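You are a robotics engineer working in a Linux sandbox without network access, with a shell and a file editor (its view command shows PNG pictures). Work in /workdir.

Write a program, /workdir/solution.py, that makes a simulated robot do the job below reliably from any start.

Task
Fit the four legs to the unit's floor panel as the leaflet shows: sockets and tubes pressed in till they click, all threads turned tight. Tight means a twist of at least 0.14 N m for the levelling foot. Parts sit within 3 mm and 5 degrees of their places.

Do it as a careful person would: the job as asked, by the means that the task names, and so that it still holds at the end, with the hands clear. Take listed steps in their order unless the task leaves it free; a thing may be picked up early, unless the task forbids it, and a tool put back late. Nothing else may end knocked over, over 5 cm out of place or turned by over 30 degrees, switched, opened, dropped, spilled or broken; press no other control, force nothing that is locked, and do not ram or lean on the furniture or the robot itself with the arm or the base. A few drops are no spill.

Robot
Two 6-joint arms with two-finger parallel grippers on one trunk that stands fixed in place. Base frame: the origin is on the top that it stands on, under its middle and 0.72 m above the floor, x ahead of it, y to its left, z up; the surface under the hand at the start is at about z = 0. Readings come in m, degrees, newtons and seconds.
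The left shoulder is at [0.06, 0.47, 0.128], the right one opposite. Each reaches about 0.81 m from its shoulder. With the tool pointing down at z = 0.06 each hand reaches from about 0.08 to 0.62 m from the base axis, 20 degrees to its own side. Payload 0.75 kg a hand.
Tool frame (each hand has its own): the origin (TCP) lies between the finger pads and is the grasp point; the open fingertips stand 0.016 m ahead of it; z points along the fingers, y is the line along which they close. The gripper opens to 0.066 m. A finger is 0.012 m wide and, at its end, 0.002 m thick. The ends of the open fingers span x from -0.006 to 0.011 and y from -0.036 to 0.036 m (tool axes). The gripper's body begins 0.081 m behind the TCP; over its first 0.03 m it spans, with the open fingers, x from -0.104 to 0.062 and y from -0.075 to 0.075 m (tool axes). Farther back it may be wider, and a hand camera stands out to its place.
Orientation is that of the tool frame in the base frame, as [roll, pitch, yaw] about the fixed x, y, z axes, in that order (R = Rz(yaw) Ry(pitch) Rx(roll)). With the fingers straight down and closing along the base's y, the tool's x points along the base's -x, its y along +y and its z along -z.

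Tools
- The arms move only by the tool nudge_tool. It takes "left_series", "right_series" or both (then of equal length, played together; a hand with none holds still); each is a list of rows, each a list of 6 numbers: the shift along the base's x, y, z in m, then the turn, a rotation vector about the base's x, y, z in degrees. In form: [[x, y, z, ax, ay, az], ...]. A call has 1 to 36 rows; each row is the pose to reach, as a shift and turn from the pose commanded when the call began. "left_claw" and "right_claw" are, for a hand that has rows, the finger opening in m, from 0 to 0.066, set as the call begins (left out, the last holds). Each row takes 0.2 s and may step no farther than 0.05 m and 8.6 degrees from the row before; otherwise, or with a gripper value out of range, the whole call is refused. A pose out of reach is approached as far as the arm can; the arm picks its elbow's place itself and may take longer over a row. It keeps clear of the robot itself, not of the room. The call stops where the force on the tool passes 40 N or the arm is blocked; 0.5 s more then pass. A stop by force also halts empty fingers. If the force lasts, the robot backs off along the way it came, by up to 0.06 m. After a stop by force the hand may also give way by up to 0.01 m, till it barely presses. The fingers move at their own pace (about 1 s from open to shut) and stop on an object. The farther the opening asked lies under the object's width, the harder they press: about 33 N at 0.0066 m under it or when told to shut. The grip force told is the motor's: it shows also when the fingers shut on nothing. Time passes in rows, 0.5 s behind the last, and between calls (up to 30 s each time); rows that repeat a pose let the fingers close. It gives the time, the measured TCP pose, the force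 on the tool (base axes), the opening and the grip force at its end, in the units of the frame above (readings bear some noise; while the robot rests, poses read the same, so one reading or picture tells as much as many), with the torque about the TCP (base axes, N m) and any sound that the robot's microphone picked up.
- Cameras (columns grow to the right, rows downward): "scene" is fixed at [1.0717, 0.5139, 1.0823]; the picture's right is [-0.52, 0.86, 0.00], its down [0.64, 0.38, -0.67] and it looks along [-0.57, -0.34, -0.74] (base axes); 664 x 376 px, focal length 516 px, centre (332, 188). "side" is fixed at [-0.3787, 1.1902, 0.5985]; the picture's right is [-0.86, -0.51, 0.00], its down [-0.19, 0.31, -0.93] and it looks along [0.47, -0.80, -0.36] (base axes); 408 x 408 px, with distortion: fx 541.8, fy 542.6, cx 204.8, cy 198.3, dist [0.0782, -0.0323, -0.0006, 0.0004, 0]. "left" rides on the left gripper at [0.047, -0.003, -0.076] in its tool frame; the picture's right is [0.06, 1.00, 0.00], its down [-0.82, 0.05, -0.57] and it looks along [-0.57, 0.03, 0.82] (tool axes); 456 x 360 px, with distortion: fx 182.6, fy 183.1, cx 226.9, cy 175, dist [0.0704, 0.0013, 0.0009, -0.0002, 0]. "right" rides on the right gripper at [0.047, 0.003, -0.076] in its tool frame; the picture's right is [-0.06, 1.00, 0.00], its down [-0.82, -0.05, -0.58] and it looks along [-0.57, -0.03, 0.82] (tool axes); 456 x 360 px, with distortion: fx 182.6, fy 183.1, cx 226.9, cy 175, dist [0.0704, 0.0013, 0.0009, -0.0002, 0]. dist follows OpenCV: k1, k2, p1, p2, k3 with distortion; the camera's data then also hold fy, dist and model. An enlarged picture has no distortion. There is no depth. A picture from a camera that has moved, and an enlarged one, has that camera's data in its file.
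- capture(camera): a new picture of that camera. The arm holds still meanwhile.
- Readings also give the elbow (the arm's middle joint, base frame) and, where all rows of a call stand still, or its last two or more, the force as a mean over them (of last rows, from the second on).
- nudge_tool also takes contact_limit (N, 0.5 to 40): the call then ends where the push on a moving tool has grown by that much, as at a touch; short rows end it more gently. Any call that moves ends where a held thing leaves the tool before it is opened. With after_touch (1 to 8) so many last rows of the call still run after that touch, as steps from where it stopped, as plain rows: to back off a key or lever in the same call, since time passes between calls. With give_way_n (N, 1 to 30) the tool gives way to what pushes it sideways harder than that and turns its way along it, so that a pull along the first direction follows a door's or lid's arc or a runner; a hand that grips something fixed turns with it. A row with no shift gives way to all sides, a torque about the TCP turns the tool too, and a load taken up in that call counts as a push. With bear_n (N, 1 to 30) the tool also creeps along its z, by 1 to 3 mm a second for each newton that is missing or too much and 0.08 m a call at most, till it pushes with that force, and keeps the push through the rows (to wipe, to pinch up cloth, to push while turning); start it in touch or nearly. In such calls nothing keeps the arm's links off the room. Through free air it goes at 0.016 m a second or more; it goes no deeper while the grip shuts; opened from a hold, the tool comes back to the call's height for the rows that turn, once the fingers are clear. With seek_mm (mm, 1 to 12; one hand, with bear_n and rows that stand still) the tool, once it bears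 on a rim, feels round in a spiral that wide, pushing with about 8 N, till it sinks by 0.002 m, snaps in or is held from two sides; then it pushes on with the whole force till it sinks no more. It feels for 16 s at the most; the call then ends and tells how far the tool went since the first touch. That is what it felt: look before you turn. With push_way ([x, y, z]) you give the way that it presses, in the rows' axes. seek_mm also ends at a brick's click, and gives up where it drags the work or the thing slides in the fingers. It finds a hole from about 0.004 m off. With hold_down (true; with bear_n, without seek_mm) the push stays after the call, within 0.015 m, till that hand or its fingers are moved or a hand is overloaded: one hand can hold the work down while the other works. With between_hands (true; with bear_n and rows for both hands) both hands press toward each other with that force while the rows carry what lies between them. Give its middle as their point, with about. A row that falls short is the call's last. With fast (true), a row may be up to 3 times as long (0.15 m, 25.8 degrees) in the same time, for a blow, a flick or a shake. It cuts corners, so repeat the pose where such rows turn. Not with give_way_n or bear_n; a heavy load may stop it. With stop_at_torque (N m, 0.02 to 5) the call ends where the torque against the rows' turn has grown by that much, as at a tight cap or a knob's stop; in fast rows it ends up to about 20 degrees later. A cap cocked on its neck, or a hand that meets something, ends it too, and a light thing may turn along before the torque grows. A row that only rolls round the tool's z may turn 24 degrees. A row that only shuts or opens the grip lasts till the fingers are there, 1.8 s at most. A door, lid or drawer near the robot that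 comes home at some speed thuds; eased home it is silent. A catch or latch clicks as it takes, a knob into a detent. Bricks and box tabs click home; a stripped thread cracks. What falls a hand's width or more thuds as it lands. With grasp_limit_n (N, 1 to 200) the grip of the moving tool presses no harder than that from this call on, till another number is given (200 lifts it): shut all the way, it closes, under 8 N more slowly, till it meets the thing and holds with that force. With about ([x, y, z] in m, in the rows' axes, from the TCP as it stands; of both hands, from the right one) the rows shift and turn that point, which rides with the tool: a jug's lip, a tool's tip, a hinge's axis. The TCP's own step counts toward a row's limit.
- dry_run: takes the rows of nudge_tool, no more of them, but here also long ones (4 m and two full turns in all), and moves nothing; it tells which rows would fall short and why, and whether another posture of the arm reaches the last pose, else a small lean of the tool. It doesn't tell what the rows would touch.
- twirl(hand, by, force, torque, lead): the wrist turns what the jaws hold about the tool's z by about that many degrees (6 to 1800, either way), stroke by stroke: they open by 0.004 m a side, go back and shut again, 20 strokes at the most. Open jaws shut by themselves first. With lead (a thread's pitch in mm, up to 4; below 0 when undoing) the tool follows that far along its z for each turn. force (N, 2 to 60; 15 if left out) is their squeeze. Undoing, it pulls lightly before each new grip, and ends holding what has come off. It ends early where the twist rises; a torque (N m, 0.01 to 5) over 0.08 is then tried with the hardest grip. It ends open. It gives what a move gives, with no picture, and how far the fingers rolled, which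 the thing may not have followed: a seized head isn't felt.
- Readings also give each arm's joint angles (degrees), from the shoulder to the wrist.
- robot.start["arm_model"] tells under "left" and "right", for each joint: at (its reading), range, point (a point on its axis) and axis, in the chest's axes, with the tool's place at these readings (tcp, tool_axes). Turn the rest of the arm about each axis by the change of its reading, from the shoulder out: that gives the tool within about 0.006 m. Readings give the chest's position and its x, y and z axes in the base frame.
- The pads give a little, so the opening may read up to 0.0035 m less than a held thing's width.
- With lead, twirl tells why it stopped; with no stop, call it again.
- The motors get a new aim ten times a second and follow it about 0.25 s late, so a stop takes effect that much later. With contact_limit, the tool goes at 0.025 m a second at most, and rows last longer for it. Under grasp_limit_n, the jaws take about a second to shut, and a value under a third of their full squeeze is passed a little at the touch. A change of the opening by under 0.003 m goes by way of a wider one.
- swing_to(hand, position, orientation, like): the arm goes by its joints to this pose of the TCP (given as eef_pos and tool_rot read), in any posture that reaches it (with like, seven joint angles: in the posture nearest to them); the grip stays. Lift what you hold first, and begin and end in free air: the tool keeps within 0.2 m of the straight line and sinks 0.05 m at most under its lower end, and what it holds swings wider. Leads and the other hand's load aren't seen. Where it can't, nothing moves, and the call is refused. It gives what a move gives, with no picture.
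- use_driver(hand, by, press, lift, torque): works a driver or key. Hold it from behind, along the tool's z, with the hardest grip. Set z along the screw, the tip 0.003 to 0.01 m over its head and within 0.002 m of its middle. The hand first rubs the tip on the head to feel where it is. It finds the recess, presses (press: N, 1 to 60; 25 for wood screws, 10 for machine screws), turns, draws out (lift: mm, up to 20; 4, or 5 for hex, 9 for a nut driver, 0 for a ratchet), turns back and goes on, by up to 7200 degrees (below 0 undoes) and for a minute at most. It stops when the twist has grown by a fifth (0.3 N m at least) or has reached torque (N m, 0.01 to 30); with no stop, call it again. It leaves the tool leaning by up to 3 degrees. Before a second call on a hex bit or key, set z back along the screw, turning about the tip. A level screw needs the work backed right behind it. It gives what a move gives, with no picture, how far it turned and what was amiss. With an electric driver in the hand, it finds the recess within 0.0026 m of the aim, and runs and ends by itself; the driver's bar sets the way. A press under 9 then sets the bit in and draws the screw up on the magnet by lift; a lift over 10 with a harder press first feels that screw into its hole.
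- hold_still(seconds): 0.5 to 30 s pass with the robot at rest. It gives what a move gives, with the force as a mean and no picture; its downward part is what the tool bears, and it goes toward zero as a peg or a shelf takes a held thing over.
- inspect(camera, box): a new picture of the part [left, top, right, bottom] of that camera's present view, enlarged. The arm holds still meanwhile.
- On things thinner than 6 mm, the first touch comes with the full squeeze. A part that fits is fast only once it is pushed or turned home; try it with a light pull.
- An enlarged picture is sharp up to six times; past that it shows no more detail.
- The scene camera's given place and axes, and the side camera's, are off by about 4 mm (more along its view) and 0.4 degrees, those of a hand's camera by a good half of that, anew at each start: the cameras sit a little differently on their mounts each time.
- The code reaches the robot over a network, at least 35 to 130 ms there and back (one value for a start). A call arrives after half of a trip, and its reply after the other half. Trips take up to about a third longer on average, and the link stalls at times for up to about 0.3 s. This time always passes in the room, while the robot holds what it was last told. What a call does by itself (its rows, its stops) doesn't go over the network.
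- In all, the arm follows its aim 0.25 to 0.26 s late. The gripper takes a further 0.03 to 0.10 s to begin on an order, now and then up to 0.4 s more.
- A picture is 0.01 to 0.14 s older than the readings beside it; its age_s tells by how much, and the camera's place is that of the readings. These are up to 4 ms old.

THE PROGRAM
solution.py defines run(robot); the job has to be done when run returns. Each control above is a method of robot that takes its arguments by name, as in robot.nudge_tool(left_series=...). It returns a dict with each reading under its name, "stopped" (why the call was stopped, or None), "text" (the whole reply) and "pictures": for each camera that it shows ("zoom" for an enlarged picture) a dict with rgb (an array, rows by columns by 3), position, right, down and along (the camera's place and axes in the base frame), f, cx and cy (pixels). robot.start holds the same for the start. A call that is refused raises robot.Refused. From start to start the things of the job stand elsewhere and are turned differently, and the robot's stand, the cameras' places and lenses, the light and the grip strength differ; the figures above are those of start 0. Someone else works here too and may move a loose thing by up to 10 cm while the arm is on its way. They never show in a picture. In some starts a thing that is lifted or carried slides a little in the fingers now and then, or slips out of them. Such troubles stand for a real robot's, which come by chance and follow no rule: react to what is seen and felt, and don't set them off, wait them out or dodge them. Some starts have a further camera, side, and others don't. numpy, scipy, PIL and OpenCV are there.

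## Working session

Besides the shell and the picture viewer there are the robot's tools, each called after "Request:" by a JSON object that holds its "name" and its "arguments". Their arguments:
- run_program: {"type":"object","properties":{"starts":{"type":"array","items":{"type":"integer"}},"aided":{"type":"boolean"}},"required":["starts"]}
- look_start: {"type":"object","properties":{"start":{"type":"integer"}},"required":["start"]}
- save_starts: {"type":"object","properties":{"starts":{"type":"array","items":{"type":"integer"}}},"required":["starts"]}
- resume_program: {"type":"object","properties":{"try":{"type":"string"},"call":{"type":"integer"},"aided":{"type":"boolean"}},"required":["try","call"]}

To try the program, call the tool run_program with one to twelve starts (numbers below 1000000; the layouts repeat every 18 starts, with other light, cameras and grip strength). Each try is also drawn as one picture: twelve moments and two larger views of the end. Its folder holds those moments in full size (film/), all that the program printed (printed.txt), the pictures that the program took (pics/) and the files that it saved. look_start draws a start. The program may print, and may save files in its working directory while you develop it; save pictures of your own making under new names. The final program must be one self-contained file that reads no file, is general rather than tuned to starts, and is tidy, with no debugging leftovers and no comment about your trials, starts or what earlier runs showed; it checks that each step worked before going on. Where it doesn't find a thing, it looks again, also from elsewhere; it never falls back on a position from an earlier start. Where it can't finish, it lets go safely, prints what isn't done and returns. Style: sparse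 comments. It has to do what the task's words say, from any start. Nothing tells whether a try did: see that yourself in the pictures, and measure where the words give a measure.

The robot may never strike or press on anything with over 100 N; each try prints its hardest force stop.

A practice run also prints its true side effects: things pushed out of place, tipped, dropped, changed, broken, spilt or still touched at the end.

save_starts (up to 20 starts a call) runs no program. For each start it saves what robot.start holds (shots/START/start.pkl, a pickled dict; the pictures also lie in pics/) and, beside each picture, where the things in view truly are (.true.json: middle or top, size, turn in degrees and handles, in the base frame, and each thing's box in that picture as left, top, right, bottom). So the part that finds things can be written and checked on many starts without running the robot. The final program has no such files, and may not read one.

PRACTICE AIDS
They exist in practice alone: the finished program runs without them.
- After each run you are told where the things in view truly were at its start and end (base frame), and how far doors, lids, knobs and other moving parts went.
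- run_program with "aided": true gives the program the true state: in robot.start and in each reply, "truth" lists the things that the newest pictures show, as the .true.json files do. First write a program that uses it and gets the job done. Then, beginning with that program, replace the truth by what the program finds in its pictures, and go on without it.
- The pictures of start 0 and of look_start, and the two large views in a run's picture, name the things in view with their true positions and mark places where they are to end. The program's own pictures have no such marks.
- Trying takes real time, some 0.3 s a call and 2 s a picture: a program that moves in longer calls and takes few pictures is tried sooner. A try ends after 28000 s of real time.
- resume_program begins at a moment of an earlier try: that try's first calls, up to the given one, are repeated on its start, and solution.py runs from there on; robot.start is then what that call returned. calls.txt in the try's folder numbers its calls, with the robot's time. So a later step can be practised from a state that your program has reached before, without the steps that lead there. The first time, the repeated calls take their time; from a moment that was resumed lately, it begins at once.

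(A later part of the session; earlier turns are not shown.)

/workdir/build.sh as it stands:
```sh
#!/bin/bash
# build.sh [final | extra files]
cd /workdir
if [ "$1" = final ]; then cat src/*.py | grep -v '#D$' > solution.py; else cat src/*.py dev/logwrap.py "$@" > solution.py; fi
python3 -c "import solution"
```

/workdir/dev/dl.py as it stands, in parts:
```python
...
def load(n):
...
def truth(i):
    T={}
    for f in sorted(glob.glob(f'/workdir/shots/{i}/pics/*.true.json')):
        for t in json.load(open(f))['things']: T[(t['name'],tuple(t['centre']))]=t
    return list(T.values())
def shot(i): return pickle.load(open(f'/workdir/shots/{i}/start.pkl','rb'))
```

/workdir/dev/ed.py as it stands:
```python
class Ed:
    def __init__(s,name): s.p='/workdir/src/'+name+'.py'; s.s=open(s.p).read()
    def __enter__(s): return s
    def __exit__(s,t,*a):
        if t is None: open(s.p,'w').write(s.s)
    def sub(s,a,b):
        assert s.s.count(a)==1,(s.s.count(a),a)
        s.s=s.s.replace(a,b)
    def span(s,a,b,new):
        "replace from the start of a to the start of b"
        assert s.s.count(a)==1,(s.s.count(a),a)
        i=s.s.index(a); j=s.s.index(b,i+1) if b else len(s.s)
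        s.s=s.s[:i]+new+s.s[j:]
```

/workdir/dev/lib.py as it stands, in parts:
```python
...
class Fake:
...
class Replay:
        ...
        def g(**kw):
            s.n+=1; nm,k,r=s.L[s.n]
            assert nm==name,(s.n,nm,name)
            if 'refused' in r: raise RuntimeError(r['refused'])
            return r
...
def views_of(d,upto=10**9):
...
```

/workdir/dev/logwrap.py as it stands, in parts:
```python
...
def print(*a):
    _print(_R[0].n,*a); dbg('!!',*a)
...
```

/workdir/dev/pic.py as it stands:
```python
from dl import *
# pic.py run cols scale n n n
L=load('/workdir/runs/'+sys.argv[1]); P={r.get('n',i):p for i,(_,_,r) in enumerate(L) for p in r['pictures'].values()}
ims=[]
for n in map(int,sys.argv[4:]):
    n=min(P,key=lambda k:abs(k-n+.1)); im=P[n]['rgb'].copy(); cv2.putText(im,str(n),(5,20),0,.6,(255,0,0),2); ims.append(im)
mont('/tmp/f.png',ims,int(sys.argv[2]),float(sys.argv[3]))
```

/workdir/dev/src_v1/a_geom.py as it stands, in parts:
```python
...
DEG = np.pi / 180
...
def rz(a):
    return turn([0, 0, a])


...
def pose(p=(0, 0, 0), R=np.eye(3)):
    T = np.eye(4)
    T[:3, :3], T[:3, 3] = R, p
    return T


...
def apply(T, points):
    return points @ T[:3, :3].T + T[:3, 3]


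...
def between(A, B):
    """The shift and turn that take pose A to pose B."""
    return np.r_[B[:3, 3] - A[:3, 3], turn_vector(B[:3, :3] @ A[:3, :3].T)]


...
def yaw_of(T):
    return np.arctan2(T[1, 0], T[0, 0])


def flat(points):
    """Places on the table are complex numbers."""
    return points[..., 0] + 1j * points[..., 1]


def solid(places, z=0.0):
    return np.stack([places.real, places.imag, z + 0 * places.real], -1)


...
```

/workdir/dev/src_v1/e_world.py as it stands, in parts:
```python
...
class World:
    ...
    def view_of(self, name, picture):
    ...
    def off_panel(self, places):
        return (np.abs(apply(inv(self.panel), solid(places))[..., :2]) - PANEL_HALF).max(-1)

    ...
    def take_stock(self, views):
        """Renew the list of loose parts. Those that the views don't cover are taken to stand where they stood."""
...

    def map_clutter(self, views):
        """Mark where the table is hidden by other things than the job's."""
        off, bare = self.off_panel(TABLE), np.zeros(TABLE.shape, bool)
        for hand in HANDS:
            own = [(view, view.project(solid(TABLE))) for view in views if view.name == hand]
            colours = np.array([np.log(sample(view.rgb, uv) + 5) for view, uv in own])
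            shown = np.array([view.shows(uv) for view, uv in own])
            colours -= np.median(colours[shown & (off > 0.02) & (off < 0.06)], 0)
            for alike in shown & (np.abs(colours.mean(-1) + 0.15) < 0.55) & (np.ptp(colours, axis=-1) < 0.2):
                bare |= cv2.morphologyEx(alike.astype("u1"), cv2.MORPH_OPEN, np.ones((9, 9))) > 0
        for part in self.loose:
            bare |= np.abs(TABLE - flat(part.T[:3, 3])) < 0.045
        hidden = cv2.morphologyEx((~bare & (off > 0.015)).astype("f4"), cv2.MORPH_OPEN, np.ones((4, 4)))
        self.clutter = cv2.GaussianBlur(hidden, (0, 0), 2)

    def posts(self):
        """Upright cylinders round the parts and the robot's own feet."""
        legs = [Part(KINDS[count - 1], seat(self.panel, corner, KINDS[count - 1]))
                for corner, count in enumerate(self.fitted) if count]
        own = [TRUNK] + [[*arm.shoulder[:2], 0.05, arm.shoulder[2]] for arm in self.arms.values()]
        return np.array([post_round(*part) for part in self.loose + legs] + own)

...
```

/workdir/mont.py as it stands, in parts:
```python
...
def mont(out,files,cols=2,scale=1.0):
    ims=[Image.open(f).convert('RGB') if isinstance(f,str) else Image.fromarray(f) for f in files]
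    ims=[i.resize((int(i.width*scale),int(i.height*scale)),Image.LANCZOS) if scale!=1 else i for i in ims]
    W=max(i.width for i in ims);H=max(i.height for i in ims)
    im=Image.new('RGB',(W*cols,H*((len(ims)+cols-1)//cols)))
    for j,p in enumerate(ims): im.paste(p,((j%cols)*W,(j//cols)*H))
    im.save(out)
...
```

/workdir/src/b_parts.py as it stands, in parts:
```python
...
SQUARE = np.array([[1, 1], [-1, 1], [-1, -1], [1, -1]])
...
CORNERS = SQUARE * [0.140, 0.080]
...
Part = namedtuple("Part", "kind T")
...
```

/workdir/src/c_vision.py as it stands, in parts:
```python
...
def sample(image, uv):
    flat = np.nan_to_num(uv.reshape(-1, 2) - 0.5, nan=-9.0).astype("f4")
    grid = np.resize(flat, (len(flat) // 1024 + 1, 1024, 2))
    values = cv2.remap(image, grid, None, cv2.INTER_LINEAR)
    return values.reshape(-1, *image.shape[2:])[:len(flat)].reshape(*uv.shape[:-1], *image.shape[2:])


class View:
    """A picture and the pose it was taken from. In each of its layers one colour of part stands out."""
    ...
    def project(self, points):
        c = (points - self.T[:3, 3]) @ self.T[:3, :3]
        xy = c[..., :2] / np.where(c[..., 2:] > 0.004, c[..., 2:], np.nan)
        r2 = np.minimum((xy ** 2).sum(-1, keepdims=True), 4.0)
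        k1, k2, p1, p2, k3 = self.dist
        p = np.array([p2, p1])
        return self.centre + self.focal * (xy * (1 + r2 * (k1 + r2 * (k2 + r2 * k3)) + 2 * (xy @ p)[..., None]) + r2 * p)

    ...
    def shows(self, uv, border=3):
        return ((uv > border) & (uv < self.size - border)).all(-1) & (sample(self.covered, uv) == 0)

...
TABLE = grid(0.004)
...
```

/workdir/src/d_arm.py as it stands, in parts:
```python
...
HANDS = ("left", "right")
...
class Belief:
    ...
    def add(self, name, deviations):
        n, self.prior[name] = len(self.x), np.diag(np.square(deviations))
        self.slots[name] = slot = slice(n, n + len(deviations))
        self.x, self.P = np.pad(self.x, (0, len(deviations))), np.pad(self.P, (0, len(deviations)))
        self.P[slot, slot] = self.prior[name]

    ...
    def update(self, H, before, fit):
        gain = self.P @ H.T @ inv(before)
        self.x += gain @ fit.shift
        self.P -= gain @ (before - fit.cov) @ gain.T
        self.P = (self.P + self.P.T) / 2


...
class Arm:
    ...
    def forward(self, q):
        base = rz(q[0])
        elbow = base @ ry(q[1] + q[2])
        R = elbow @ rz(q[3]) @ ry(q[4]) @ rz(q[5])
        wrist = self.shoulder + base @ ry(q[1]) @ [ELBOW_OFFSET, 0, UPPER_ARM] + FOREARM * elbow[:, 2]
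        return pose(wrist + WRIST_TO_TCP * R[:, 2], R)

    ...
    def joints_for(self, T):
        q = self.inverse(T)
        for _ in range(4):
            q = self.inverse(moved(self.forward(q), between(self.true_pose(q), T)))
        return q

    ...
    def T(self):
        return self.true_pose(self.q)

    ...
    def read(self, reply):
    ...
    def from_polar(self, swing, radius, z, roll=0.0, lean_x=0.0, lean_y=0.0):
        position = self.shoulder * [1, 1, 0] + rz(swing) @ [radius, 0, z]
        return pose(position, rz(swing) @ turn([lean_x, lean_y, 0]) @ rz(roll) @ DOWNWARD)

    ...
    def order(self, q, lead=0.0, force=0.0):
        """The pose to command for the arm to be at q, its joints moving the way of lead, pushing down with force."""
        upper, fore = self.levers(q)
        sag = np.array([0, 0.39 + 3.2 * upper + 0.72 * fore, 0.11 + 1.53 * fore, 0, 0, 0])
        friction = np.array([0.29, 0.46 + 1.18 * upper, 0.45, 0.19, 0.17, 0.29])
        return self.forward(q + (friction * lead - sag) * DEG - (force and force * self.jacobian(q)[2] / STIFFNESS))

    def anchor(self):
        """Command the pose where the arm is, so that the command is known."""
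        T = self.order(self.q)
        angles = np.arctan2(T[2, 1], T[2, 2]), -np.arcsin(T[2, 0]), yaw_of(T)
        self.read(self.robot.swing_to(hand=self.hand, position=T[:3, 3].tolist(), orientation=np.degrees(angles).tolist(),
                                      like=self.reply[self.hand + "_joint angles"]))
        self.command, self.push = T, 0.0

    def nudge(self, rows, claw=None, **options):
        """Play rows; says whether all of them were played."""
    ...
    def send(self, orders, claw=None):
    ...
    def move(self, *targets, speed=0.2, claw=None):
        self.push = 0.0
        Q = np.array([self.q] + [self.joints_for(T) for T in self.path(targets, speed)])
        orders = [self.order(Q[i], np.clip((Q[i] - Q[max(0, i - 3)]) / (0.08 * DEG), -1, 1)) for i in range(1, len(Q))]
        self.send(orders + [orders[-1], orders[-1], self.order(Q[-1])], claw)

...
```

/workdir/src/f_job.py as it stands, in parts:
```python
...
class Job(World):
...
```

```bash
cd /workdir/runs; s(){ awk -v a=$2 -v b=$3 '$1>=a && $1<=b' 015_start$1/dbg.txt | cut -c1-170; }; grep -l "^216.*19.89" 015*/dbg.txt; s 2006 196 226;  s 2006 714 732; cd ../dev; python3 - <<'E'
import pickle
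L=pickle.load(open('/workdir/runs/015_start1012/log.pkl','rb'))
for n in(92,96,101,102,104): print(n,L[n][0],L[n][2].get('left_joint angles'),[l[:260] for l in L[n][2]['text'].split('\n') if not l.startswith(('time','left_','right_','chest'))])
E
cat > e9.py <<'E'
def main(robot):
    W=Job(robot); a=W.arms['left']; a.anchor()
    A=a.from_polar(-.3,.4,.22); B=a.from_polar(-.33,.41,.20); a.move(A); A=a.order(a.joints_for(A)); B=a.order(a.joints_for(B))
    def swing(T):
        angles = np.arctan2(T[2, 1], T[2, 2]), -np.arcsin(T[2, 0]), yaw_of(T)
        a.read(robot.swing_to(hand='left', position=T[:3, 3].tolist(), orientation=np.degrees(angles).tolist(), like=a.reply["left_joint angles"])); a.command=T
    for mode in('1','8','swing','limit','fast'):
        o=[]
        for i in range(8):
            a.send([A,A]); w=between(a.command,B); t=a.reply['time']
            if mode=='swing': swing(B)
            else: a.nudge([w*.4,w*.7,w*.9]+[w]*(8 if mode=='8' else 1),**({'contact_limit':40} if mode=='limit' else {'fast':True} if mode=='fast' else {}))
            o.append(np.r_[between(B,a.forward(a.q))*U,a.reply['time']-t])
        o=np.array(o); print(mode,o.mean(0),o.std(0))
E
cd ..; ./build.sh dev/e9.py
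```

```text
015_start5011/dbg.txt
197    table fit [ 2.02  0.48  0.95 -0.06 -0.19  0.84] 218 0.94
199    gripped 0.0334 [ 0.35  0.36 -0.79] 32.4
200    option 0 cost 0.00 polar [-77.99   0.32   0.07  -3.42   0.13   0.11]
202    held fit [ 1.92 -0.3  46.89] [ 0.22 -0.  ] [-0.22 -0.5  -0.69 -0.09 -0.14  0.3 ] 101 0.87 0.0333
204    settle [ 0.19  2.61 -0.03]
205    near [-0.2   0.07  0.43 -0.29 -0.06 -0.09]
206    lower 5 [-0.1   0.61 16.89  0.12  0.02  0.26] [0.3, -2.5, 3.3] 0.0333 []
207    lower 6 [-0.11  0.73  1.39  0.25  0.08 -0.25] [0.5, -3.4, 2.8] 0.0333 []
208    lower 14 [ 0.06  0.15  0.21 -0.19  0.01  0.  ] [1.3, -0.6, 21.9] 0.0333 ['heard: snap']
209    lower 14 [ 0.15  0.07  0.22 -0.2   0.    0.01] [1.3, 4.3, 17.8] 0.0333 []
213    on leg True [-0.55  3.25  0.33  1.91  0.47 -0.02] 167 0.87
213 CK tube [ 0.51 -0.25] right 3 right t=385 wall=564
215    option 0 cost 0.00 polar [26.14  0.5   0.05  0.    0.    0.  ]
219    table fit [ 2.61  1.73 -0.2  -0.07 -0.13  0.88] 215 0.90
221    gripped 0.0333 [0.7  0.18 0.37] 32.7
222    option 0 cost 0.31 polar [  53.32    0.58    0.07 -104.05   -0.25   -0.02]
224    held fit [ 2.84  0.11 47.04] [0.04 0.25] [ 0.17 -0.03  0.32 -0.32 -0.05 -0.47] 86 0.77 0.0333
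226    settle [-1.35  0.56 -0.14]
714    stroke 59 True [ 0.43 -0.23  1.43] [-0.78 -0.82  1.19] [0.5, 0.4, 1.0] 0.11 0.0538 []
718    on leg True [-6.45  0.28  2.77 -0.36 -4.67 -0.07] 278 0.93
719    settle [-0.57 -0.88 -0.02]
723    stroke 59 True [ 0.11  0.34 -1.5 ] [-0.67 -0.09 -2.64] [-4.2, -7.3, -0.4] 0.1 0.0523 []
727    on leg True [-7.61  2.01  0.84 -0.55 -0.35  0.06] 123 0.42
727 !! Setback: a foot is not on its leg
732    on leg True [-5.02  1.57  6.2  -1.71 -1.28 -0.  ] 159 0.51
92 dry_run None ["left hand would fall short: row 19 (row 19: the arm would meet the robot's body; short by 0.013 m and 2.0 degrees; no clear posture reaches the last pose from here; it does with the tool turned by [14.0, 5.0, -2.0] degrees about the base axes)"]
96 dry_run None ['every row is in reach']
101 nudge_tool [57.7, -23.3, 0.0, 150.0, 9.1, 61.6, 28.7] ["left joints allow a turn about the tool's z of: [200.0, -140.0]"]
102 nudge_tool [57.9, -23.2, 0.0, 150.3, 9.0, 61.0, 29.1] ["left hand out of reach, approached as far as the arm can: row 4 (row 4: the arm would meet the robot's body; short by 0.005 m and 0.0 degrees)", "left joints allow a turn about the tool's z of: [110.0, 0.0]"]
104 nudge_tool [58.0, -26.7, 0.0, 147.9, 8.2, 68.7, 30.1] ["left joints allow a turn about the tool's z of: [120.0, 0.0]"]
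```

Request:
{"name": "run_program", "arguments": {"starts": [1012], "aided": true}}

```text
start 1012: the program ran to its end; ended at 108 s after 82 calls; force stops 0; side effects: none; picture: runs/016_start1012/film.png
truly, at the start (base frame, m): unit floor panel middle [0.244, 0.227, 0.009], turned -11.0 degrees; leg socket middle [0.209, 0.497, 0.02], turned -168.0 degrees; leg tube middle [0.28, 0.454, 0.045], turned -95.0 degrees; levelling foot middle [0.363, 0.434, 0.018], turned 177.0 degrees; leg socket middle [0.101, 0.002, 0.02], turned 21.0 degrees; leg tube middle [0.156, -0.088, 0.045], turned -156.0 degrees; levelling foot middle [0.245, 0.017, 0.018], turned -109.0 degrees; leg socket middle [0.31, 0.58, 0.02], turned 131.0 degrees; leg tube middle [0.429, 0.608, 0.045], turned 72.0 degrees; levelling foot middle [0.136, 0.599, 0.018], turned -55.0 degrees; leg socket middle [0.457, -0.003, 0.02], turned -87.0 degrees; leg tube middle [0.363, -0.045, 0.045], turned -7.0 degrees; levelling foot middle [0.342, -0.128, 0.018], turned -76.0 degrees; cross divider middle [0.315, -0.354, 0.027], turned 0.0 degrees; long divider middle [0.45, -0.61, 0.027], turned -90.0 degrees; long divider middle [0.492, -0.61, 0.027], turned -90.0 degrees
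truly, at the end (base frame, m): unit floor panel middle [0.244, 0.227, 0.009], turned -11.0 degrees; leg socket middle [0.209, 0.497, 0.02], turned -168.0 degrees; leg tube middle [0.28, 0.454, 0.045], turned -95.0 degrees; levelling foot middle [0.363, 0.434, 0.018], turned 177.0 degrees; leg socket middle [0.101, 0.002, 0.02], turned 21.0 degrees; leg tube middle [0.156, -0.088, 0.045], turned -156.0 degrees; levelling foot middle [0.245, 0.017, 0.018], turned -109.0 degrees; leg socket middle [0.31, 0.58, 0.02], turned 131.0 degrees; leg tube middle [0.429, 0.608, 0.045], turned 72.0 degrees; levelling foot middle [0.136, 0.599, 0.018], turned -55.0 degrees; leg socket middle [0.457, -0.003, 0.02], turned -87.0 degrees; leg tube middle [0.363, -0.045, 0.045], turned -7.0 degrees; levelling foot middle [0.342, -0.128, 0.018], turned -76.0 degrees; cross divider middle [0.315, -0.354, 0.027], turned 0.0 degrees; long divider middle [0.45, -0.61, 0.027], turned -90.0 degrees; leaflet middle [0.607, 0.239, 0.092], turned -92.0 degrees
18 1 [ 0.08  2.48 -2.99  0.21  0.59  0.32  1.39] [0.33 0.53 0.39 0.09 0.17 0.09 0.03]
34 8 [ 0.36  1.89 -3.84  0.2   0.6   0.25  2.79] [0.47 0.39 0.8  0.09 0.16 0.09 0.03]
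50 swing [ 0.11  1.71 -2.56  0.15  0.48  0.22  0.84] [0.29 0.51 0.2  0.08 0.16 0.09 0.05]
66 limit [ 0.2   1.99 -3.12  0.19  0.57  0.31  1.71] [0.4  0.59 0.75 0.08 0.15 0.12 0.03]
82 fast [-0.2   2.27 -3.64  0.21  0.69  0.36  1.41] [0.32 0.58 0.57 0.07 0.12 0.1  0.08]
```

```bash
cd /workdir/dev; cat > q2.py <<'E'
from lib import *
L=pickle.load(open('/workdir/runs/016_start1012/log.pkl','rb'))
W=World(Fake(L[0][2])); a=W.arms['left']
for n in list(range(4,20,2))+list(range(36,52,2)):
    r=L[n][2]; a.read(r); q=np.radians(np.delete(r['left_joint angles'],2))*a.signs
    print(n,r['left_joint angles'],r['left_eef_pos'],r['left_tool_rot'],((a.forward(q)[:3,3]-r['left_eef_pos'])*1e3).round(1))
E
python3 q2.py; cd ../runs;  s(){ awk -v a=$2 -v b=$3 '$1>=a && $1<=b' 015_start$1/dbg.txt | cut -c1-170; }; s 5011 200 230; s 2006 490 540 | grep -v settle; cd ../dev; python3 pic.py 015_start5011 3 1 208 211 216
```

```text
4 [18.6, 9.3, 0.0, 82.2, -0.1, 87.5, -0.1] [0.4495, 0.339, 0.2068] [179.9, 1.0, 161.3] [-0.2  0.4  0. ]
6 [18.6, 9.2, 0.0, 82.4, 0.0, 87.5, -0.1] [0.4487, 0.3392, 0.2071] [-180.0, 1.0, 161.4] [-0.3  0.1 -0.6]
8 [18.5, 9.2, 0.0, 82.4, 0.0, 87.7, -0.1] [0.4483, 0.3403, 0.2067] [-180.0, 0.8, 161.5] [-0.4 -0.1 -0.2]
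10 [18.7, 9.2, 0.0, 82.3, 0.0, 87.5, 0.0] [0.4488, 0.3387, 0.2075] [-180.0, 1.1, 161.4] [-0.3 -0.2 -0.5]
12 [18.5, 9.2, 0.0, 82.3, 0.1, 87.6, 0.0] [0.4485, 0.3397, 0.2066] [-179.9, 0.9, 161.6] [ 0.  -0.1  0.4]
14 [18.5, 9.4, 0.0, 82.3, 0.0, 87.7, 0.0] [0.4486, 0.3398, 0.2062] [-180.0, 0.7, 161.5] [-0.1  0.2 -0.6]
16 [18.6, 9.5, 0.0, 81.9, -0.1, 88.0, 0.1] [0.449, 0.3393, 0.2069] [179.9, 0.6, 161.5] [-0.1  0.2  0. ]
18 [18.7, 9.1, 0.0, 82.4, 0.0, 87.4, 0.0] [0.4485, 0.3387, 0.2073] [180.0, 1.2, 161.3] [-0.2 -0.1 -0.1]
36 [18.6, 9.3, 0.0, 82.2, 0.1, 87.7, -0.1] [0.4487, 0.3391, 0.207] [-179.9, 0.9, 161.3] [-0.3 -0.2 -0.2]
38 [18.6, 9.2, 0.0, 82.3, 0.1, 87.5, -0.1] [0.4488, 0.3391, 0.2073] [-179.9, 1.1, 161.4] [-0.2 -0.2 -0.3]
40 [18.8, 9.3, 0.0, 82.1, -0.1, 87.6, 0.0] [0.4488, 0.3378, 0.2074] [179.9, 1.0, 161.2] [ 0.1  0.2 -0.1]
42 [18.7, 9.4, 0.0, 82.1, 0.0, 87.9, 0.0] [0.448, 0.3387, 0.2071] [-180.0, 0.7, 161.3] [ 0.1 -0.1 -0.5]
44 [18.5, 9.2, 0.0, 82.2, 0.1, 87.5, 0.0] [0.449, 0.3394, 0.2072] [-179.9, 1.1, 161.5] [0.2 0.  0.3]
46 [18.7, 9.2, 0.0, 82.2, -0.1, 87.5, 0.0] [0.4491, 0.3382, 0.2073] [179.9, 1.1, 161.3] [-0.2  0.5  0.2]
48 [18.8, 9.1, 0.0, 82.4, 0.0, 87.3, 0.0] [0.4486, 0.3384, 0.2073] [180.0, 1.3, 161.2] [-0.2 -0.6 -0.1]
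50 [18.7, 9.2, 0.0, 82.2, 0.0, 87.5, 0.0] [0.4487, 0.3381, 0.2077] [180.0, 1.2, 161.3] [ 0.1  0.3 -0.2]
201    on leg True [-1.54  2.16 -0.24  1.66  0.84 -0.03] 169 0.86
201 CK tube [ 0.56 -0.24] right 1 right t=333 wall=517
203    option 0 cost 0.00 polar [24.89  0.55  0.05  0.    0.    0.  ]
207    table fit [ 2.    1.54  1.42 -0.12 -0.18  2.43] 198 0.84
208    settle [10.92  4.01 29.72]
209    settle [10.88  4.19 29.65]
210    settle [11.1   4.05 29.36]
211    settle [11.29  4.22 28.87]
213    gripped 0.0313 [11.4   3.96 28.78] 32.3
214    option 0 cost 0.00 polar [74.58  0.4   0.1   4.75  0.65 -4.24]
216    held fit [19.89  0.96 75.61] [-4.39 -0.66] [-0.95  0.15 -1.12  0.06  0.97  0.4 ] 144 0.95 0.0313
218    settle [-0.84 -0.76 -0.3 ]
219    settle [-0.23  1.4   1.33]
220    settle [-0.67 -1.91 -1.51]
221    near [ 0.98  0.67  1.03  0.15 -0.13 -0.05]
222    lower 5 [-0.96 -1.45 15.8  -0.37  0.23 -0.12] [1.5, 1.3, 1.9] 0.0313 []
223    lower 6 [-0.62 -1.34  0.89 -0.37  0.21 -0.04] [1.1, 1.3, 6.2] 0.0313 []
224    lower 14 [-0.67 -0.72 -0.08 -0.12  0.19 -0.06] [0.2, -0.3, 15.0] 0.0313 ['heard: snap']
225    lower 14 [-0.67 -0.64 -0.08 -0.11  0.19 -0.06] [0.8, 1.0, 21.7] 0.0313 []
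229    on leg True [-0.16  0.53 -0.71  0.18  0.14  0.01] 163 0.90
229 CK foot [0.26 0.35] left 0 left t=384 wall=592
494    near [ 0.6   0.68  0.29 -0.09  0.06  0.01]
495    lower 1 [ 0.14  0.44 14.64  4.52 -3.29  0.01] [-2.2, -2.5, -4.3] 0.0534 []
505    on leg True [-0.27 -0.99 12.14  0.58 -0.22 -0.03] 280 0.92
509    stroke 59 True [-0.14 -0.42  3.38] [ 0.25 -3.02  3.92] [1.7, 2.3, 1.9] 0.12 0.0538 []
513    on leg True [ 0.24 -2.01 11.79  1.38  0.06 -0.02] 286 0.95
521    stroke 59 True [-0.45  0.74  2.28] [ 0.   -2.16  1.31] [8.5, 11.2, 6.3] 0.08 0.0538 []
525    on leg True [ 0.19 -2.37 12.13  1.67  0.12 -0.  ] 279 0.95
532    stroke 60 True [-0.51 -1.67 -3.52] [-2.2  -2.27 -4.44] [9.4, 13.1, 5.0] 0.16 0.0514 []
536    on leg True [ 0.13 -2.79 11.58  1.91  0.01 -0.03] 274 0.92
540    stroke 59 True [-0.41 -0.85  1.71] [-1.08 -2.38  0.82] [7.3, 10.0, 5.0] 0.09 0.0538 []
```

View /tmp/f.png

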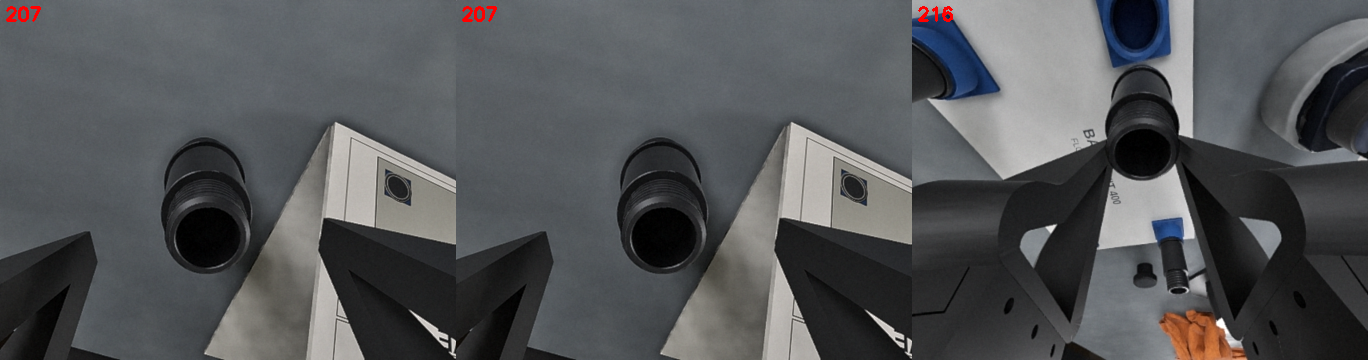

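```bash
cd /workdir/dev; cat > q3.py <<'E'
from lib import *
for i in range(18):
    T=truth(i); P=[t for t in T if 'panel' in t['name']][0]; l=[t for t in T if 'leaflet' in t['name']][0]; s=shot(i)
    sh=[np.add(s['chest position'],s['arm_model'][h]['point'][1]) for h in HANDS]
    c=apply(pose(P['centre'],rz(P['yaw']*DEG)),np.c_[CORNERS,np.zeros(4)]); r=np.min([np.abs(flat(c-x)) for x in sh],0)
    near=min(norm(np.maximum(np.abs(apply(inv(pose(l['centre'],rz(l['yaw']*DEG))),np.array(t['centre']))[:2])-np.array(l['size'][:2])/2,0)) for t in T if t['name'][:3] in('leg','lev'))
    print(i,l['centre'],l['size'],l['yaw'],'dy %.3f'%(l['centre'][1]-P['centre'][1]),'near %.3f'%near,sh[0],np.sort(r).round(3))
cv2.imwrite('/tmp/f.png',np.hstack([cv2.imread('/workdir/runs/015_start%d/clutter.png'%n) for n in(5011,2006,1012)]))
im=cv2.imread('/workdir/runs/015_start2006/film.png'); print(im.shape); h=im.shape[0]; cv2.imwrite('/tmp/g.png',im[int(h*.55):])
E
python3 q3.py; python3 - <<'E'
import pickle
L=pickle.load(open('/workdir/runs/015_start2006/log.pkl','rb'))
for n in range(496,504): print(n,L[n][0],[l[:200] for l in L[n][2]['text'].split('\n') if not l.startswith(('time','left_','right_','chest'))])
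E
```

```text
0 [0.608, 0.06, 0.092] [0.45, 0.172, 0.184] -91.0 dy 0.042 near 0.063 [0.06  0.47  0.128] [0.378 0.409 0.496 0.529]
496 nudge_tool ["right joints allow a turn about the tool's z of: [40.0, -300.0]"]
497 nudge_tool ["right joints allow a turn about the tool's z of: [40.0, -300.0]"]
498 dry_run ['right hand would fall short: row 10, 11, 12, 13, 14, 15, 16, 17, 18, 19, 20 (row 10: joint 6 at its end (1 is at the shoulder); short by 0.001 m and 123.0 degrees; another posture of the arm reaches t']
499 dry_run ['right hand would fall short: row 10, 11, 12, 13, 14, 15, 16, 17 (row 10: joint 6 at its end (1 is at the shoulder); short by 0.002 m and 130.0 degrees; another posture of the arm reaches the last pose']
500 dry_run ['right hand would fall short: row 14, 15, 16, 17, 18, 19, 20 (row 14: joint 6 at its end (1 is at the shoulder); short by 0.002 m and 131.0 degrees; another posture of the arm reaches the last pose)']
501 dry_run ['right hand would fall short: row 15, 16 (row 15: joint 6 at its end (1 is at the shoulder); short by 0.002 m and 130.0 degrees; another posture of the arm reaches the last pose)']
502 dry_run ['every row is in reach']
503 nudge_tool ["right joints allow a turn about the tool's z of: [200.0, -140.0]"]Traceback (most recent call last):
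  File "/workdir/dev/q3.py", line 3, in <module>
    T=truth(i); P=[t for t in T if 'panel' in t['name']][0]; l=[t for t in T if 'leaflet' in t['name']][0]; s=shot(i)
                                                               ~~~~~~~~~~~~~~~~~~~~~~~~~~~~~~~~~~~~~~~~^^^
IndexError: list index out of range
```

View /tmp/f.png

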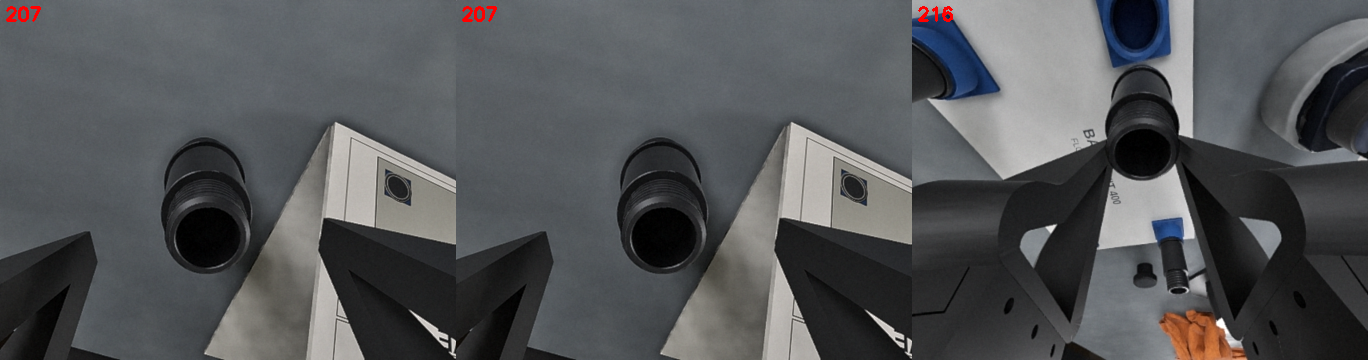

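View /tmp/g.png

```text
The path /tmp/g.png does not exist. Please provide a valid path.
```

```bash
cd /workdir/dev; cat > q3.py <<'E'
from lib import *
LF={}
for f in glob.glob('/workdir/runs/*/log.pkl'):
    i=int(f.split('start')[1].split('/')[0])%18
    for nm,k,r in pickle.load(open(f,'rb'))[:60]:
        for t in r.get('truth',[]):
            if 'leaflet' in t['name']: LF[i]=t
for i in range(18):
    T=truth(i); P=[t for t in T if 'panel' in t['name']][0]; l=([t for t in T if 'leaflet' in t['name']]+[LF.get(i)])[0]; s=shot(i)
    sh=[np.add(s['chest position'],s['arm_model'][h]['point'][1]) for h in HANDS]
    c=apply(pose(P['centre'],rz(P['yaw']*DEG)),np.c_[CORNERS,np.zeros(4)]); r=np.min([np.abs(flat(c-x)) for x in sh],0)
    if not l: print(i,np.sort(r)); continue
    near=min(norm(np.maximum(np.abs(apply(inv(pose(l['centre'],rz(l['yaw']*DEG))),np.array(t['centre']))[:2])-np.array(l['size'][:2])/2,0)) for t in T if t['name'][:3] in('leg','lev'))
    print(i,l['centre'][:2],l['size'],l['yaw'],'dy %.3f'%(l['centre'][1]-P['centre'][1]),'near %.3f'%near,sh[0][1].round(2),np.sort(r).round(3))
cv2.imwrite('/tmp/f.png',np.hstack([cv2.imread('/workdir/runs/015_start%d/clutter.png'%n) for n in(5011,2006,1012)]))
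im=cv2.imread('/workdir/runs/015_start2006/film.png'); print(im.shape); h=im.shape[0]; cv2.imwrite('/tmp/g.png',im[int(h*.55):])
E
python3 q3.py
```

```text
0 [0.608, 0.06] [0.45, 0.172, 0.184] -91.0 dy 0.042 near 0.063 0.47 [0.378 0.409 0.496 0.529]
1 [0.606, 0.028] [0.45, 0.172, 0.184] -90.0 dy -0.020 near 0.104 0.47 [0.355 0.434 0.476 0.523]
2 [0.581, 0.071] [0.45, 0.172, 0.184] -83.0 dy 0.019 near 0.125 0.47 [0.331 0.422 0.438 0.511]
3 [0.597, -0.024] [0.45, 0.172, 0.184] -91.0 dy -0.019 near 0.078 0.47 [0.368 0.376 0.458 0.476]
4 [0.619, -0.61] [0.57, 0.16, 0.168] -90.0 dy -0.837 near 0.279 0.47 [0.151 0.296 0.387 0.464]
5 [0.608, 0.032] [0.45, 0.172, 0.184] -91.0 dy 0.011 near 0.057 0.47 [0.378 0.424 0.527 0.552]
6 [0.557, 0.013] [0.45, 0.172, 0.184] -94.0 dy -0.047 near 0.068 0.47 [0.336 0.45  0.463 0.56 ]
7 [0.601, 0.039] [0.45, 0.172, 0.184] -90.0 dy 0.002 near 0.052 0.47 [0.314 0.386 0.409 0.45 ]
8 [0.596, 0.108] [0.45, 0.172, 0.184] -89.0 dy 0.031 near 0.056 0.47 [0.317 0.467 0.473 0.577]
9 [0.599, 0.14] [0.45, 0.172, 0.184] -90.0 dy 0.021 near 0.066 0.47 [0.319 0.409 0.479 0.543]
10 [0.596, 0.057] [0.45, 0.172, 0.184] -95.0 dy 0.036 near 0.063 0.47 [0.371 0.407 0.476 0.51 ]
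11 [0.599, -0.01] [0.45, 0.172, 0.184] -90.0 dy -0.011 near 0.057 0.47 [0.382 0.384 0.469 0.498]
12 [0.591, 0.057] [0.45, 0.172, 0.184] -90.0 dy 0.037 near 0.076 0.47 [0.375 0.409 0.478 0.515]
13 [0.595, 0.074] [0.45, 0.172, 0.184] -94.0 dy 0.054 near 0.151 0.47 [0.367 0.402 0.467 0.505]
14 [0.617, 0.008] [0.45, 0.172, 0.184] -90.0 dy 0.037 near 0.059 0.47 [0.37  0.418 0.49  0.507]
15 [0.597, 0.021] [0.45, 0.172, 0.184] -91.0 dy -0.019 near 0.039 0.47 [0.339 0.409 0.443 0.499]
16 [0.595, 0.008] [0.45, 0.172, 0.184] -92.0 dy -0.031 near 0.053 0.47 [0.348 0.416 0.464 0.501]
17 [0.616, -0.062] [0.45, 0.172, 0.184] -91.0 dy -0.052 near 0.069 0.47 [0.365 0.382 0.463 0.477]
(1000, 1280, 3)
```

View /tmp/f.png

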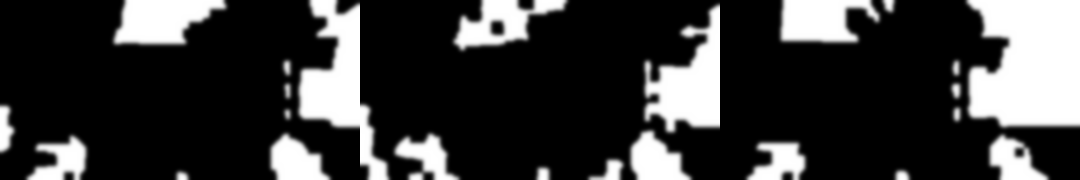

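View /tmp/g.png

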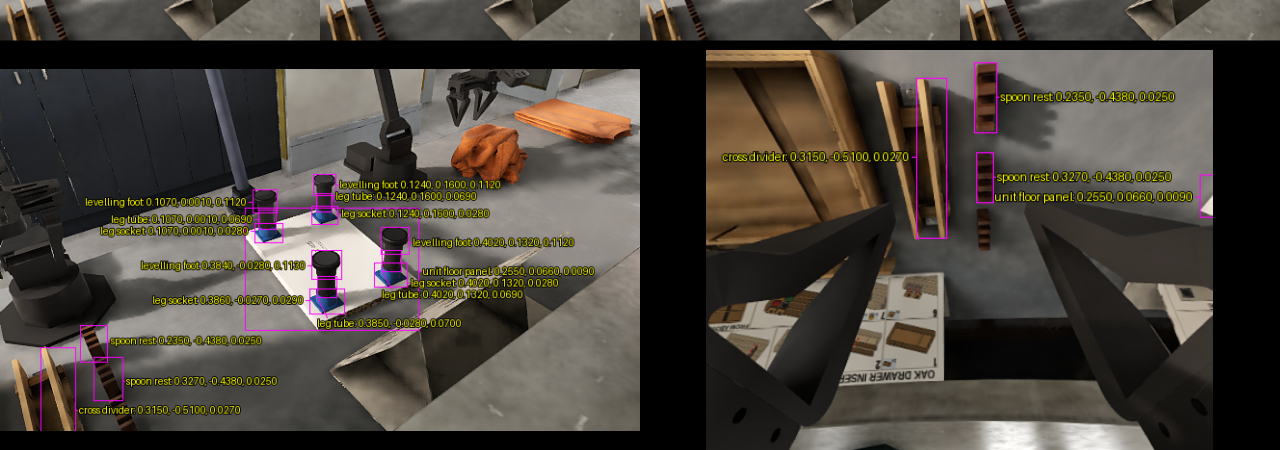

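```bash
cd /workdir/dev; cat > q4.py <<'E'
from lib import *
for run in sorted(glob.glob('/workdir/runs/015*')+glob.glob('/workdir/runs/014*'))[int(sys.argv[1])::2]:
    W,V,L=views_of(run,60); V=[v for h in HANDS for v in [v for v in V if v.name==h][3:13]]; W.take_stock(V)
    lf={tuple(t['centre']):t for nm,k,r in L for t in r.get('truth',[]) if t['name'][:3] not in('leg','lev','uni')}
    pickle.dump(dict(start=L[0][2],belief=W.belief.__dict__,loose=[tuple(p) for p in W.loose],things=list(lf.values()),V=[(L[v.n][2]['pictures'][v.name],v.T,v.name,cv2.imencode('.png',v.covered)[1]) for v in V]),open('sv_%s.pkl'%run.split('start')[1],'wb'))
E
export OMP_NUM_THREADS=1 OPENBLAS_NUM_THREADS=1; python3 q4.py 0 & python3 q4.py 1; wait
cat > sv.py <<'E'
from lib import *
def survey_of(n,cls=None):
    d=pickle.load(open('/workdir/dev/sv_%s.pkl'%n,'rb')); W=(cls or Job)(Fake(d['start'])); W.belief.__dict__.update(d['belief']); W.loose=[Part(*p) for p in d['loose']]; V=[]
    for p,T,name,c in d['V']:
        v=View(p,T); v.name=name; v.covered=cv2.imdecode(c,0); V.append(v)
    return W,V,d['things']
SV=sorted(int(f.split('_')[-1][:-4]) for f in glob.glob('/workdir/dev/sv_*.pkl'))
E
cat > q5.py <<'E'
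from sv import *
print({n%18:[(t['centre'][:2],t['yaw']) for t in survey_of(n)[2] if 'leaf' in t['name'] and t['size'][0]>.5] for n in SV})
W,V,th=survey_of(5011); ims=[]
for v in [V[i] for i in(2,3,12,13,14)]+[W.view_of('scene',W.lenses['scene'])]:
    im=v.rgb.astype('u1').copy()
    for t in th:
        if 'leaf' in t['name']:
            T=pose([*t['centre'][:2],0],rz(t['yaw']*DEG+np.pi/2)); l,d,h=t['size']
            for y in(-l/2,l/2):
                for z in(0,h):
                    for k,x in enumerate(np.linspace(-d/2,d/2,11)):
                        u=v.project(apply(T,np.array([x,y,z])))
                        if np.isfinite(u).all() and abs(u).max()<2000: cv2.circle(im,tuple(u.astype(int).tolist()),1,(255,0,0) if k%5 else (0,255,0),-1)
    ims.append(im[-360:,:456])
mont('/tmp/f.png',ims,3,1)
E
python3 q5.py
```

```text
{2: [], 4: [([0.619, -0.61], -90.0)], 6: [], 8: [], 9: [], 10: [], 12: [], 15: [], 1: [], 5: [], 7: [], 11: [], 13: [], 14: [], 16: [], 0: []}
```

View /tmp/f.png

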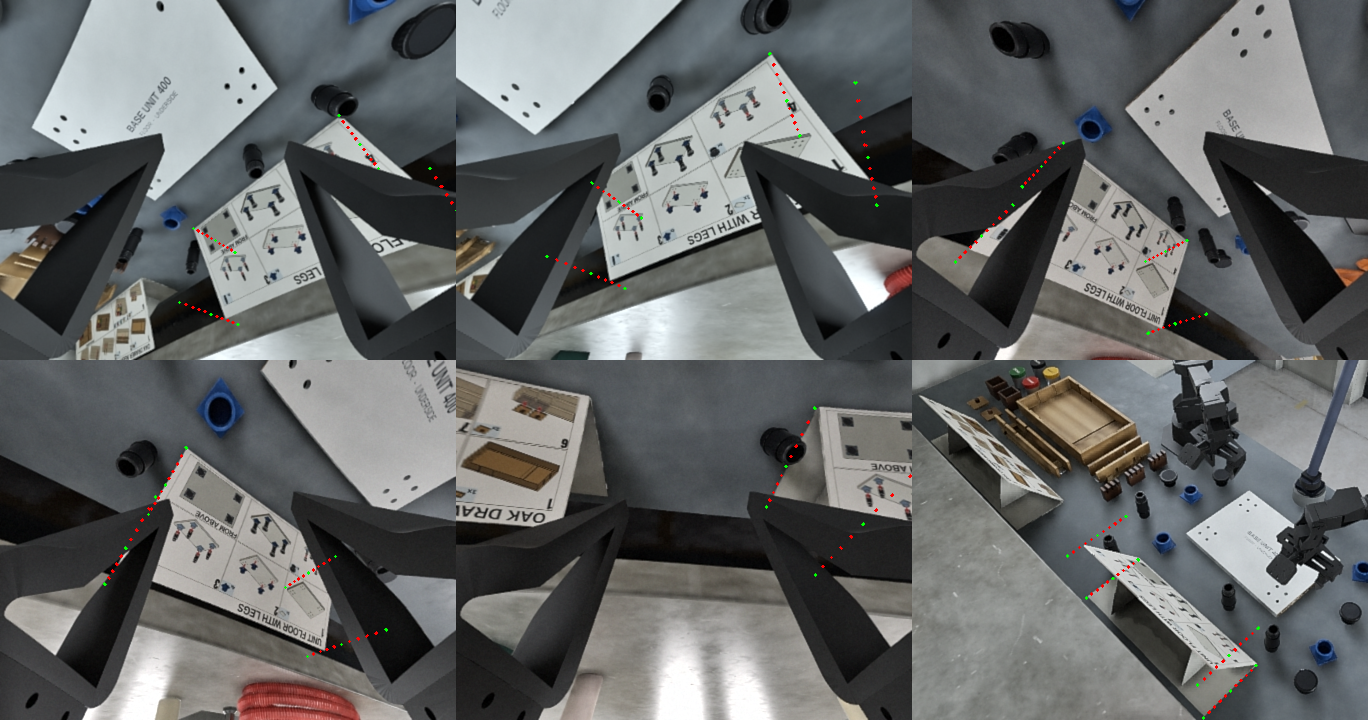

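```bash
cd /workdir/dev; python3 - <<'E'
from ed import Ed
with Ed('e_world') as e:
    e.span('    def map_clutter(','    def posts(','''    def map_clutter(self, views):
        """Mark where the table is hidden, in most views, by other things than the job's."""
        off, votes = self.off_panel(TABLE), np.zeros(TABLE.shape)
        for hand in HANDS:
            own = [(view, view.project(solid(TABLE))) for view in views if view.name == hand]
            colours = np.array([np.log(sample(view.rgb, uv) + 5) for view, uv in own])
            shown = np.array([view.shows(uv) for view, uv in own])
            colours -= np.median(colours[shown & (off > 0.02) & (off < 0.06)], 0)
            alike = (np.abs(colours.mean(-1) + 0.15) < 0.55) & (np.ptp(colours, axis=-1) < 0.2)
            votes += (shown * (alike - 0.4)).sum(0)
        bare = cv2.GaussianBlur(votes, (0, 0), 1.5) > 0
        for part in self.loose:
            bare |= np.abs(TABLE - flat(part.T[:3, 3])) < 0.045
        hidden = cv2.morphologyEx((~bare & (off > 0.015)).astype("f4"), cv2.MORPH_OPEN, np.ones((4, 4)))
        self.clutter = cv2.GaussianBlur(cv2.morphologyEx(hidden, cv2.MORPH_CLOSE, np.ones((13, 13))), (0, 0), 2)

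''')
E
cat > q6.py <<'E'
from sv import *
ims=[]
for n in SV[::2]+[5011]*3:
    W,V,th=survey_of(n); W.map_clutter(V); im=np.dstack([(W.clutter*200).astype('u1')]*3).copy()
    px=lambda p:np.stack([(p[...,1]+.72)/.004,(p[...,0]+.02)/.004],-1).astype('i4')
    for t in th: cv2.polylines(im,[px(apply(pose(t['centre'],rz(t['yaw']*DEG)),np.c_[SQUARE*t['size'][:2]/2,np.zeros(4)]))],True,(255,0,0))
    for p in W.loose: cv2.circle(im,tuple(px(p.T[:3,3]).tolist()),5,(0,255,0))
    ims.append(im[::-1,::-1])
mont('/tmp/f.png',ims[:10],4,.9)
E
python3 q6.py
```

```text
Traceback (most recent call last):
  File "/workdir/dev/q6.py", line 6, in <module>
    for t in th: cv2.polylines(im,[px(apply(pose(t['centre'],rz(t['yaw']*DEG)),np.c_[SQUARE*t['size'][:2]/2,np.zeros(4)]))],True,(255,0,0))
                                                                ~^^^^^^^
KeyError: 'yaw'
```

View /tmp/f.png

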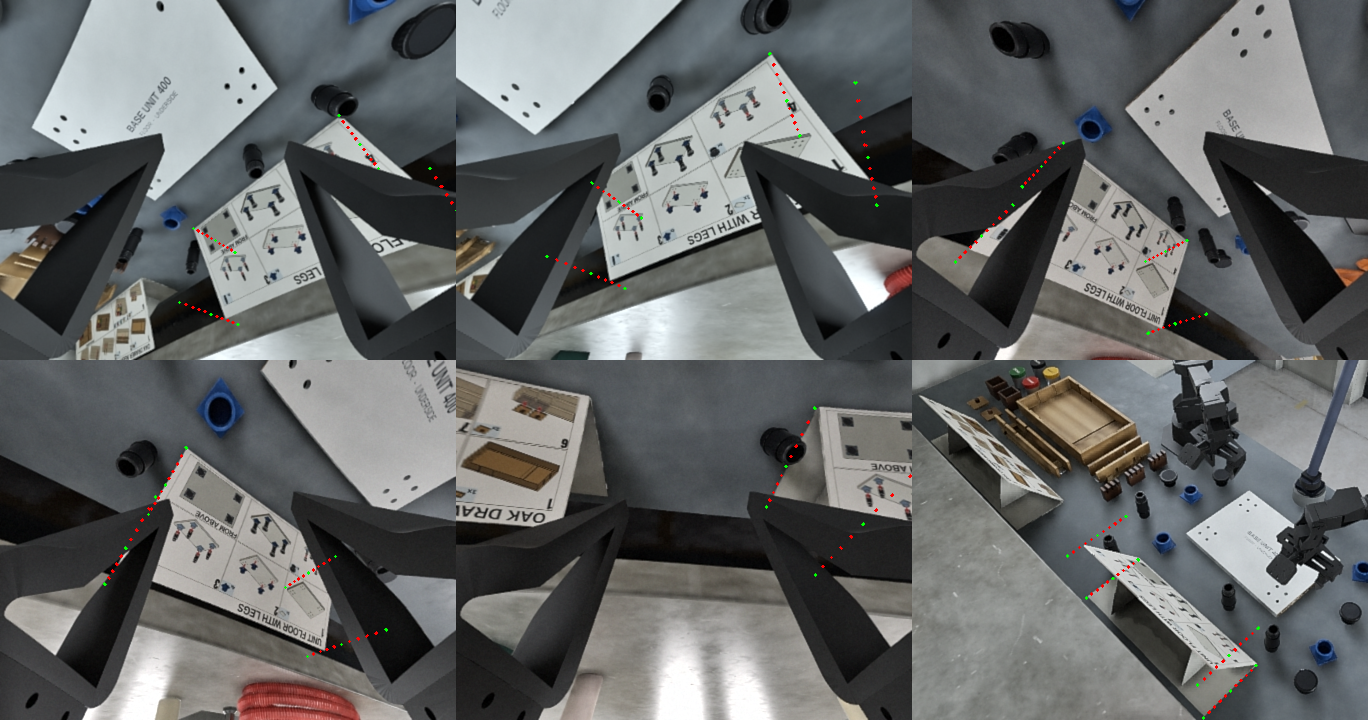

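```bash
cd /workdir/dev; grep -n "votes" ../src/e_world.py | head -3; rm -f /tmp/f.png; sed -i "s/for t in th: cv2/for t in [t for t in th if 'size' in t and 'yaw' in t]: cv2/" q6.py; python3 q6.py
```

```text
112:        off, votes = self.off_panel(TABLE), np.zeros(TABLE.shape)
119:            votes += (shown * (alike - 0.4)).sum(0)
120:        bare = cv2.GaussianBlur(votes, (0, 0), 1.5) > 0
```

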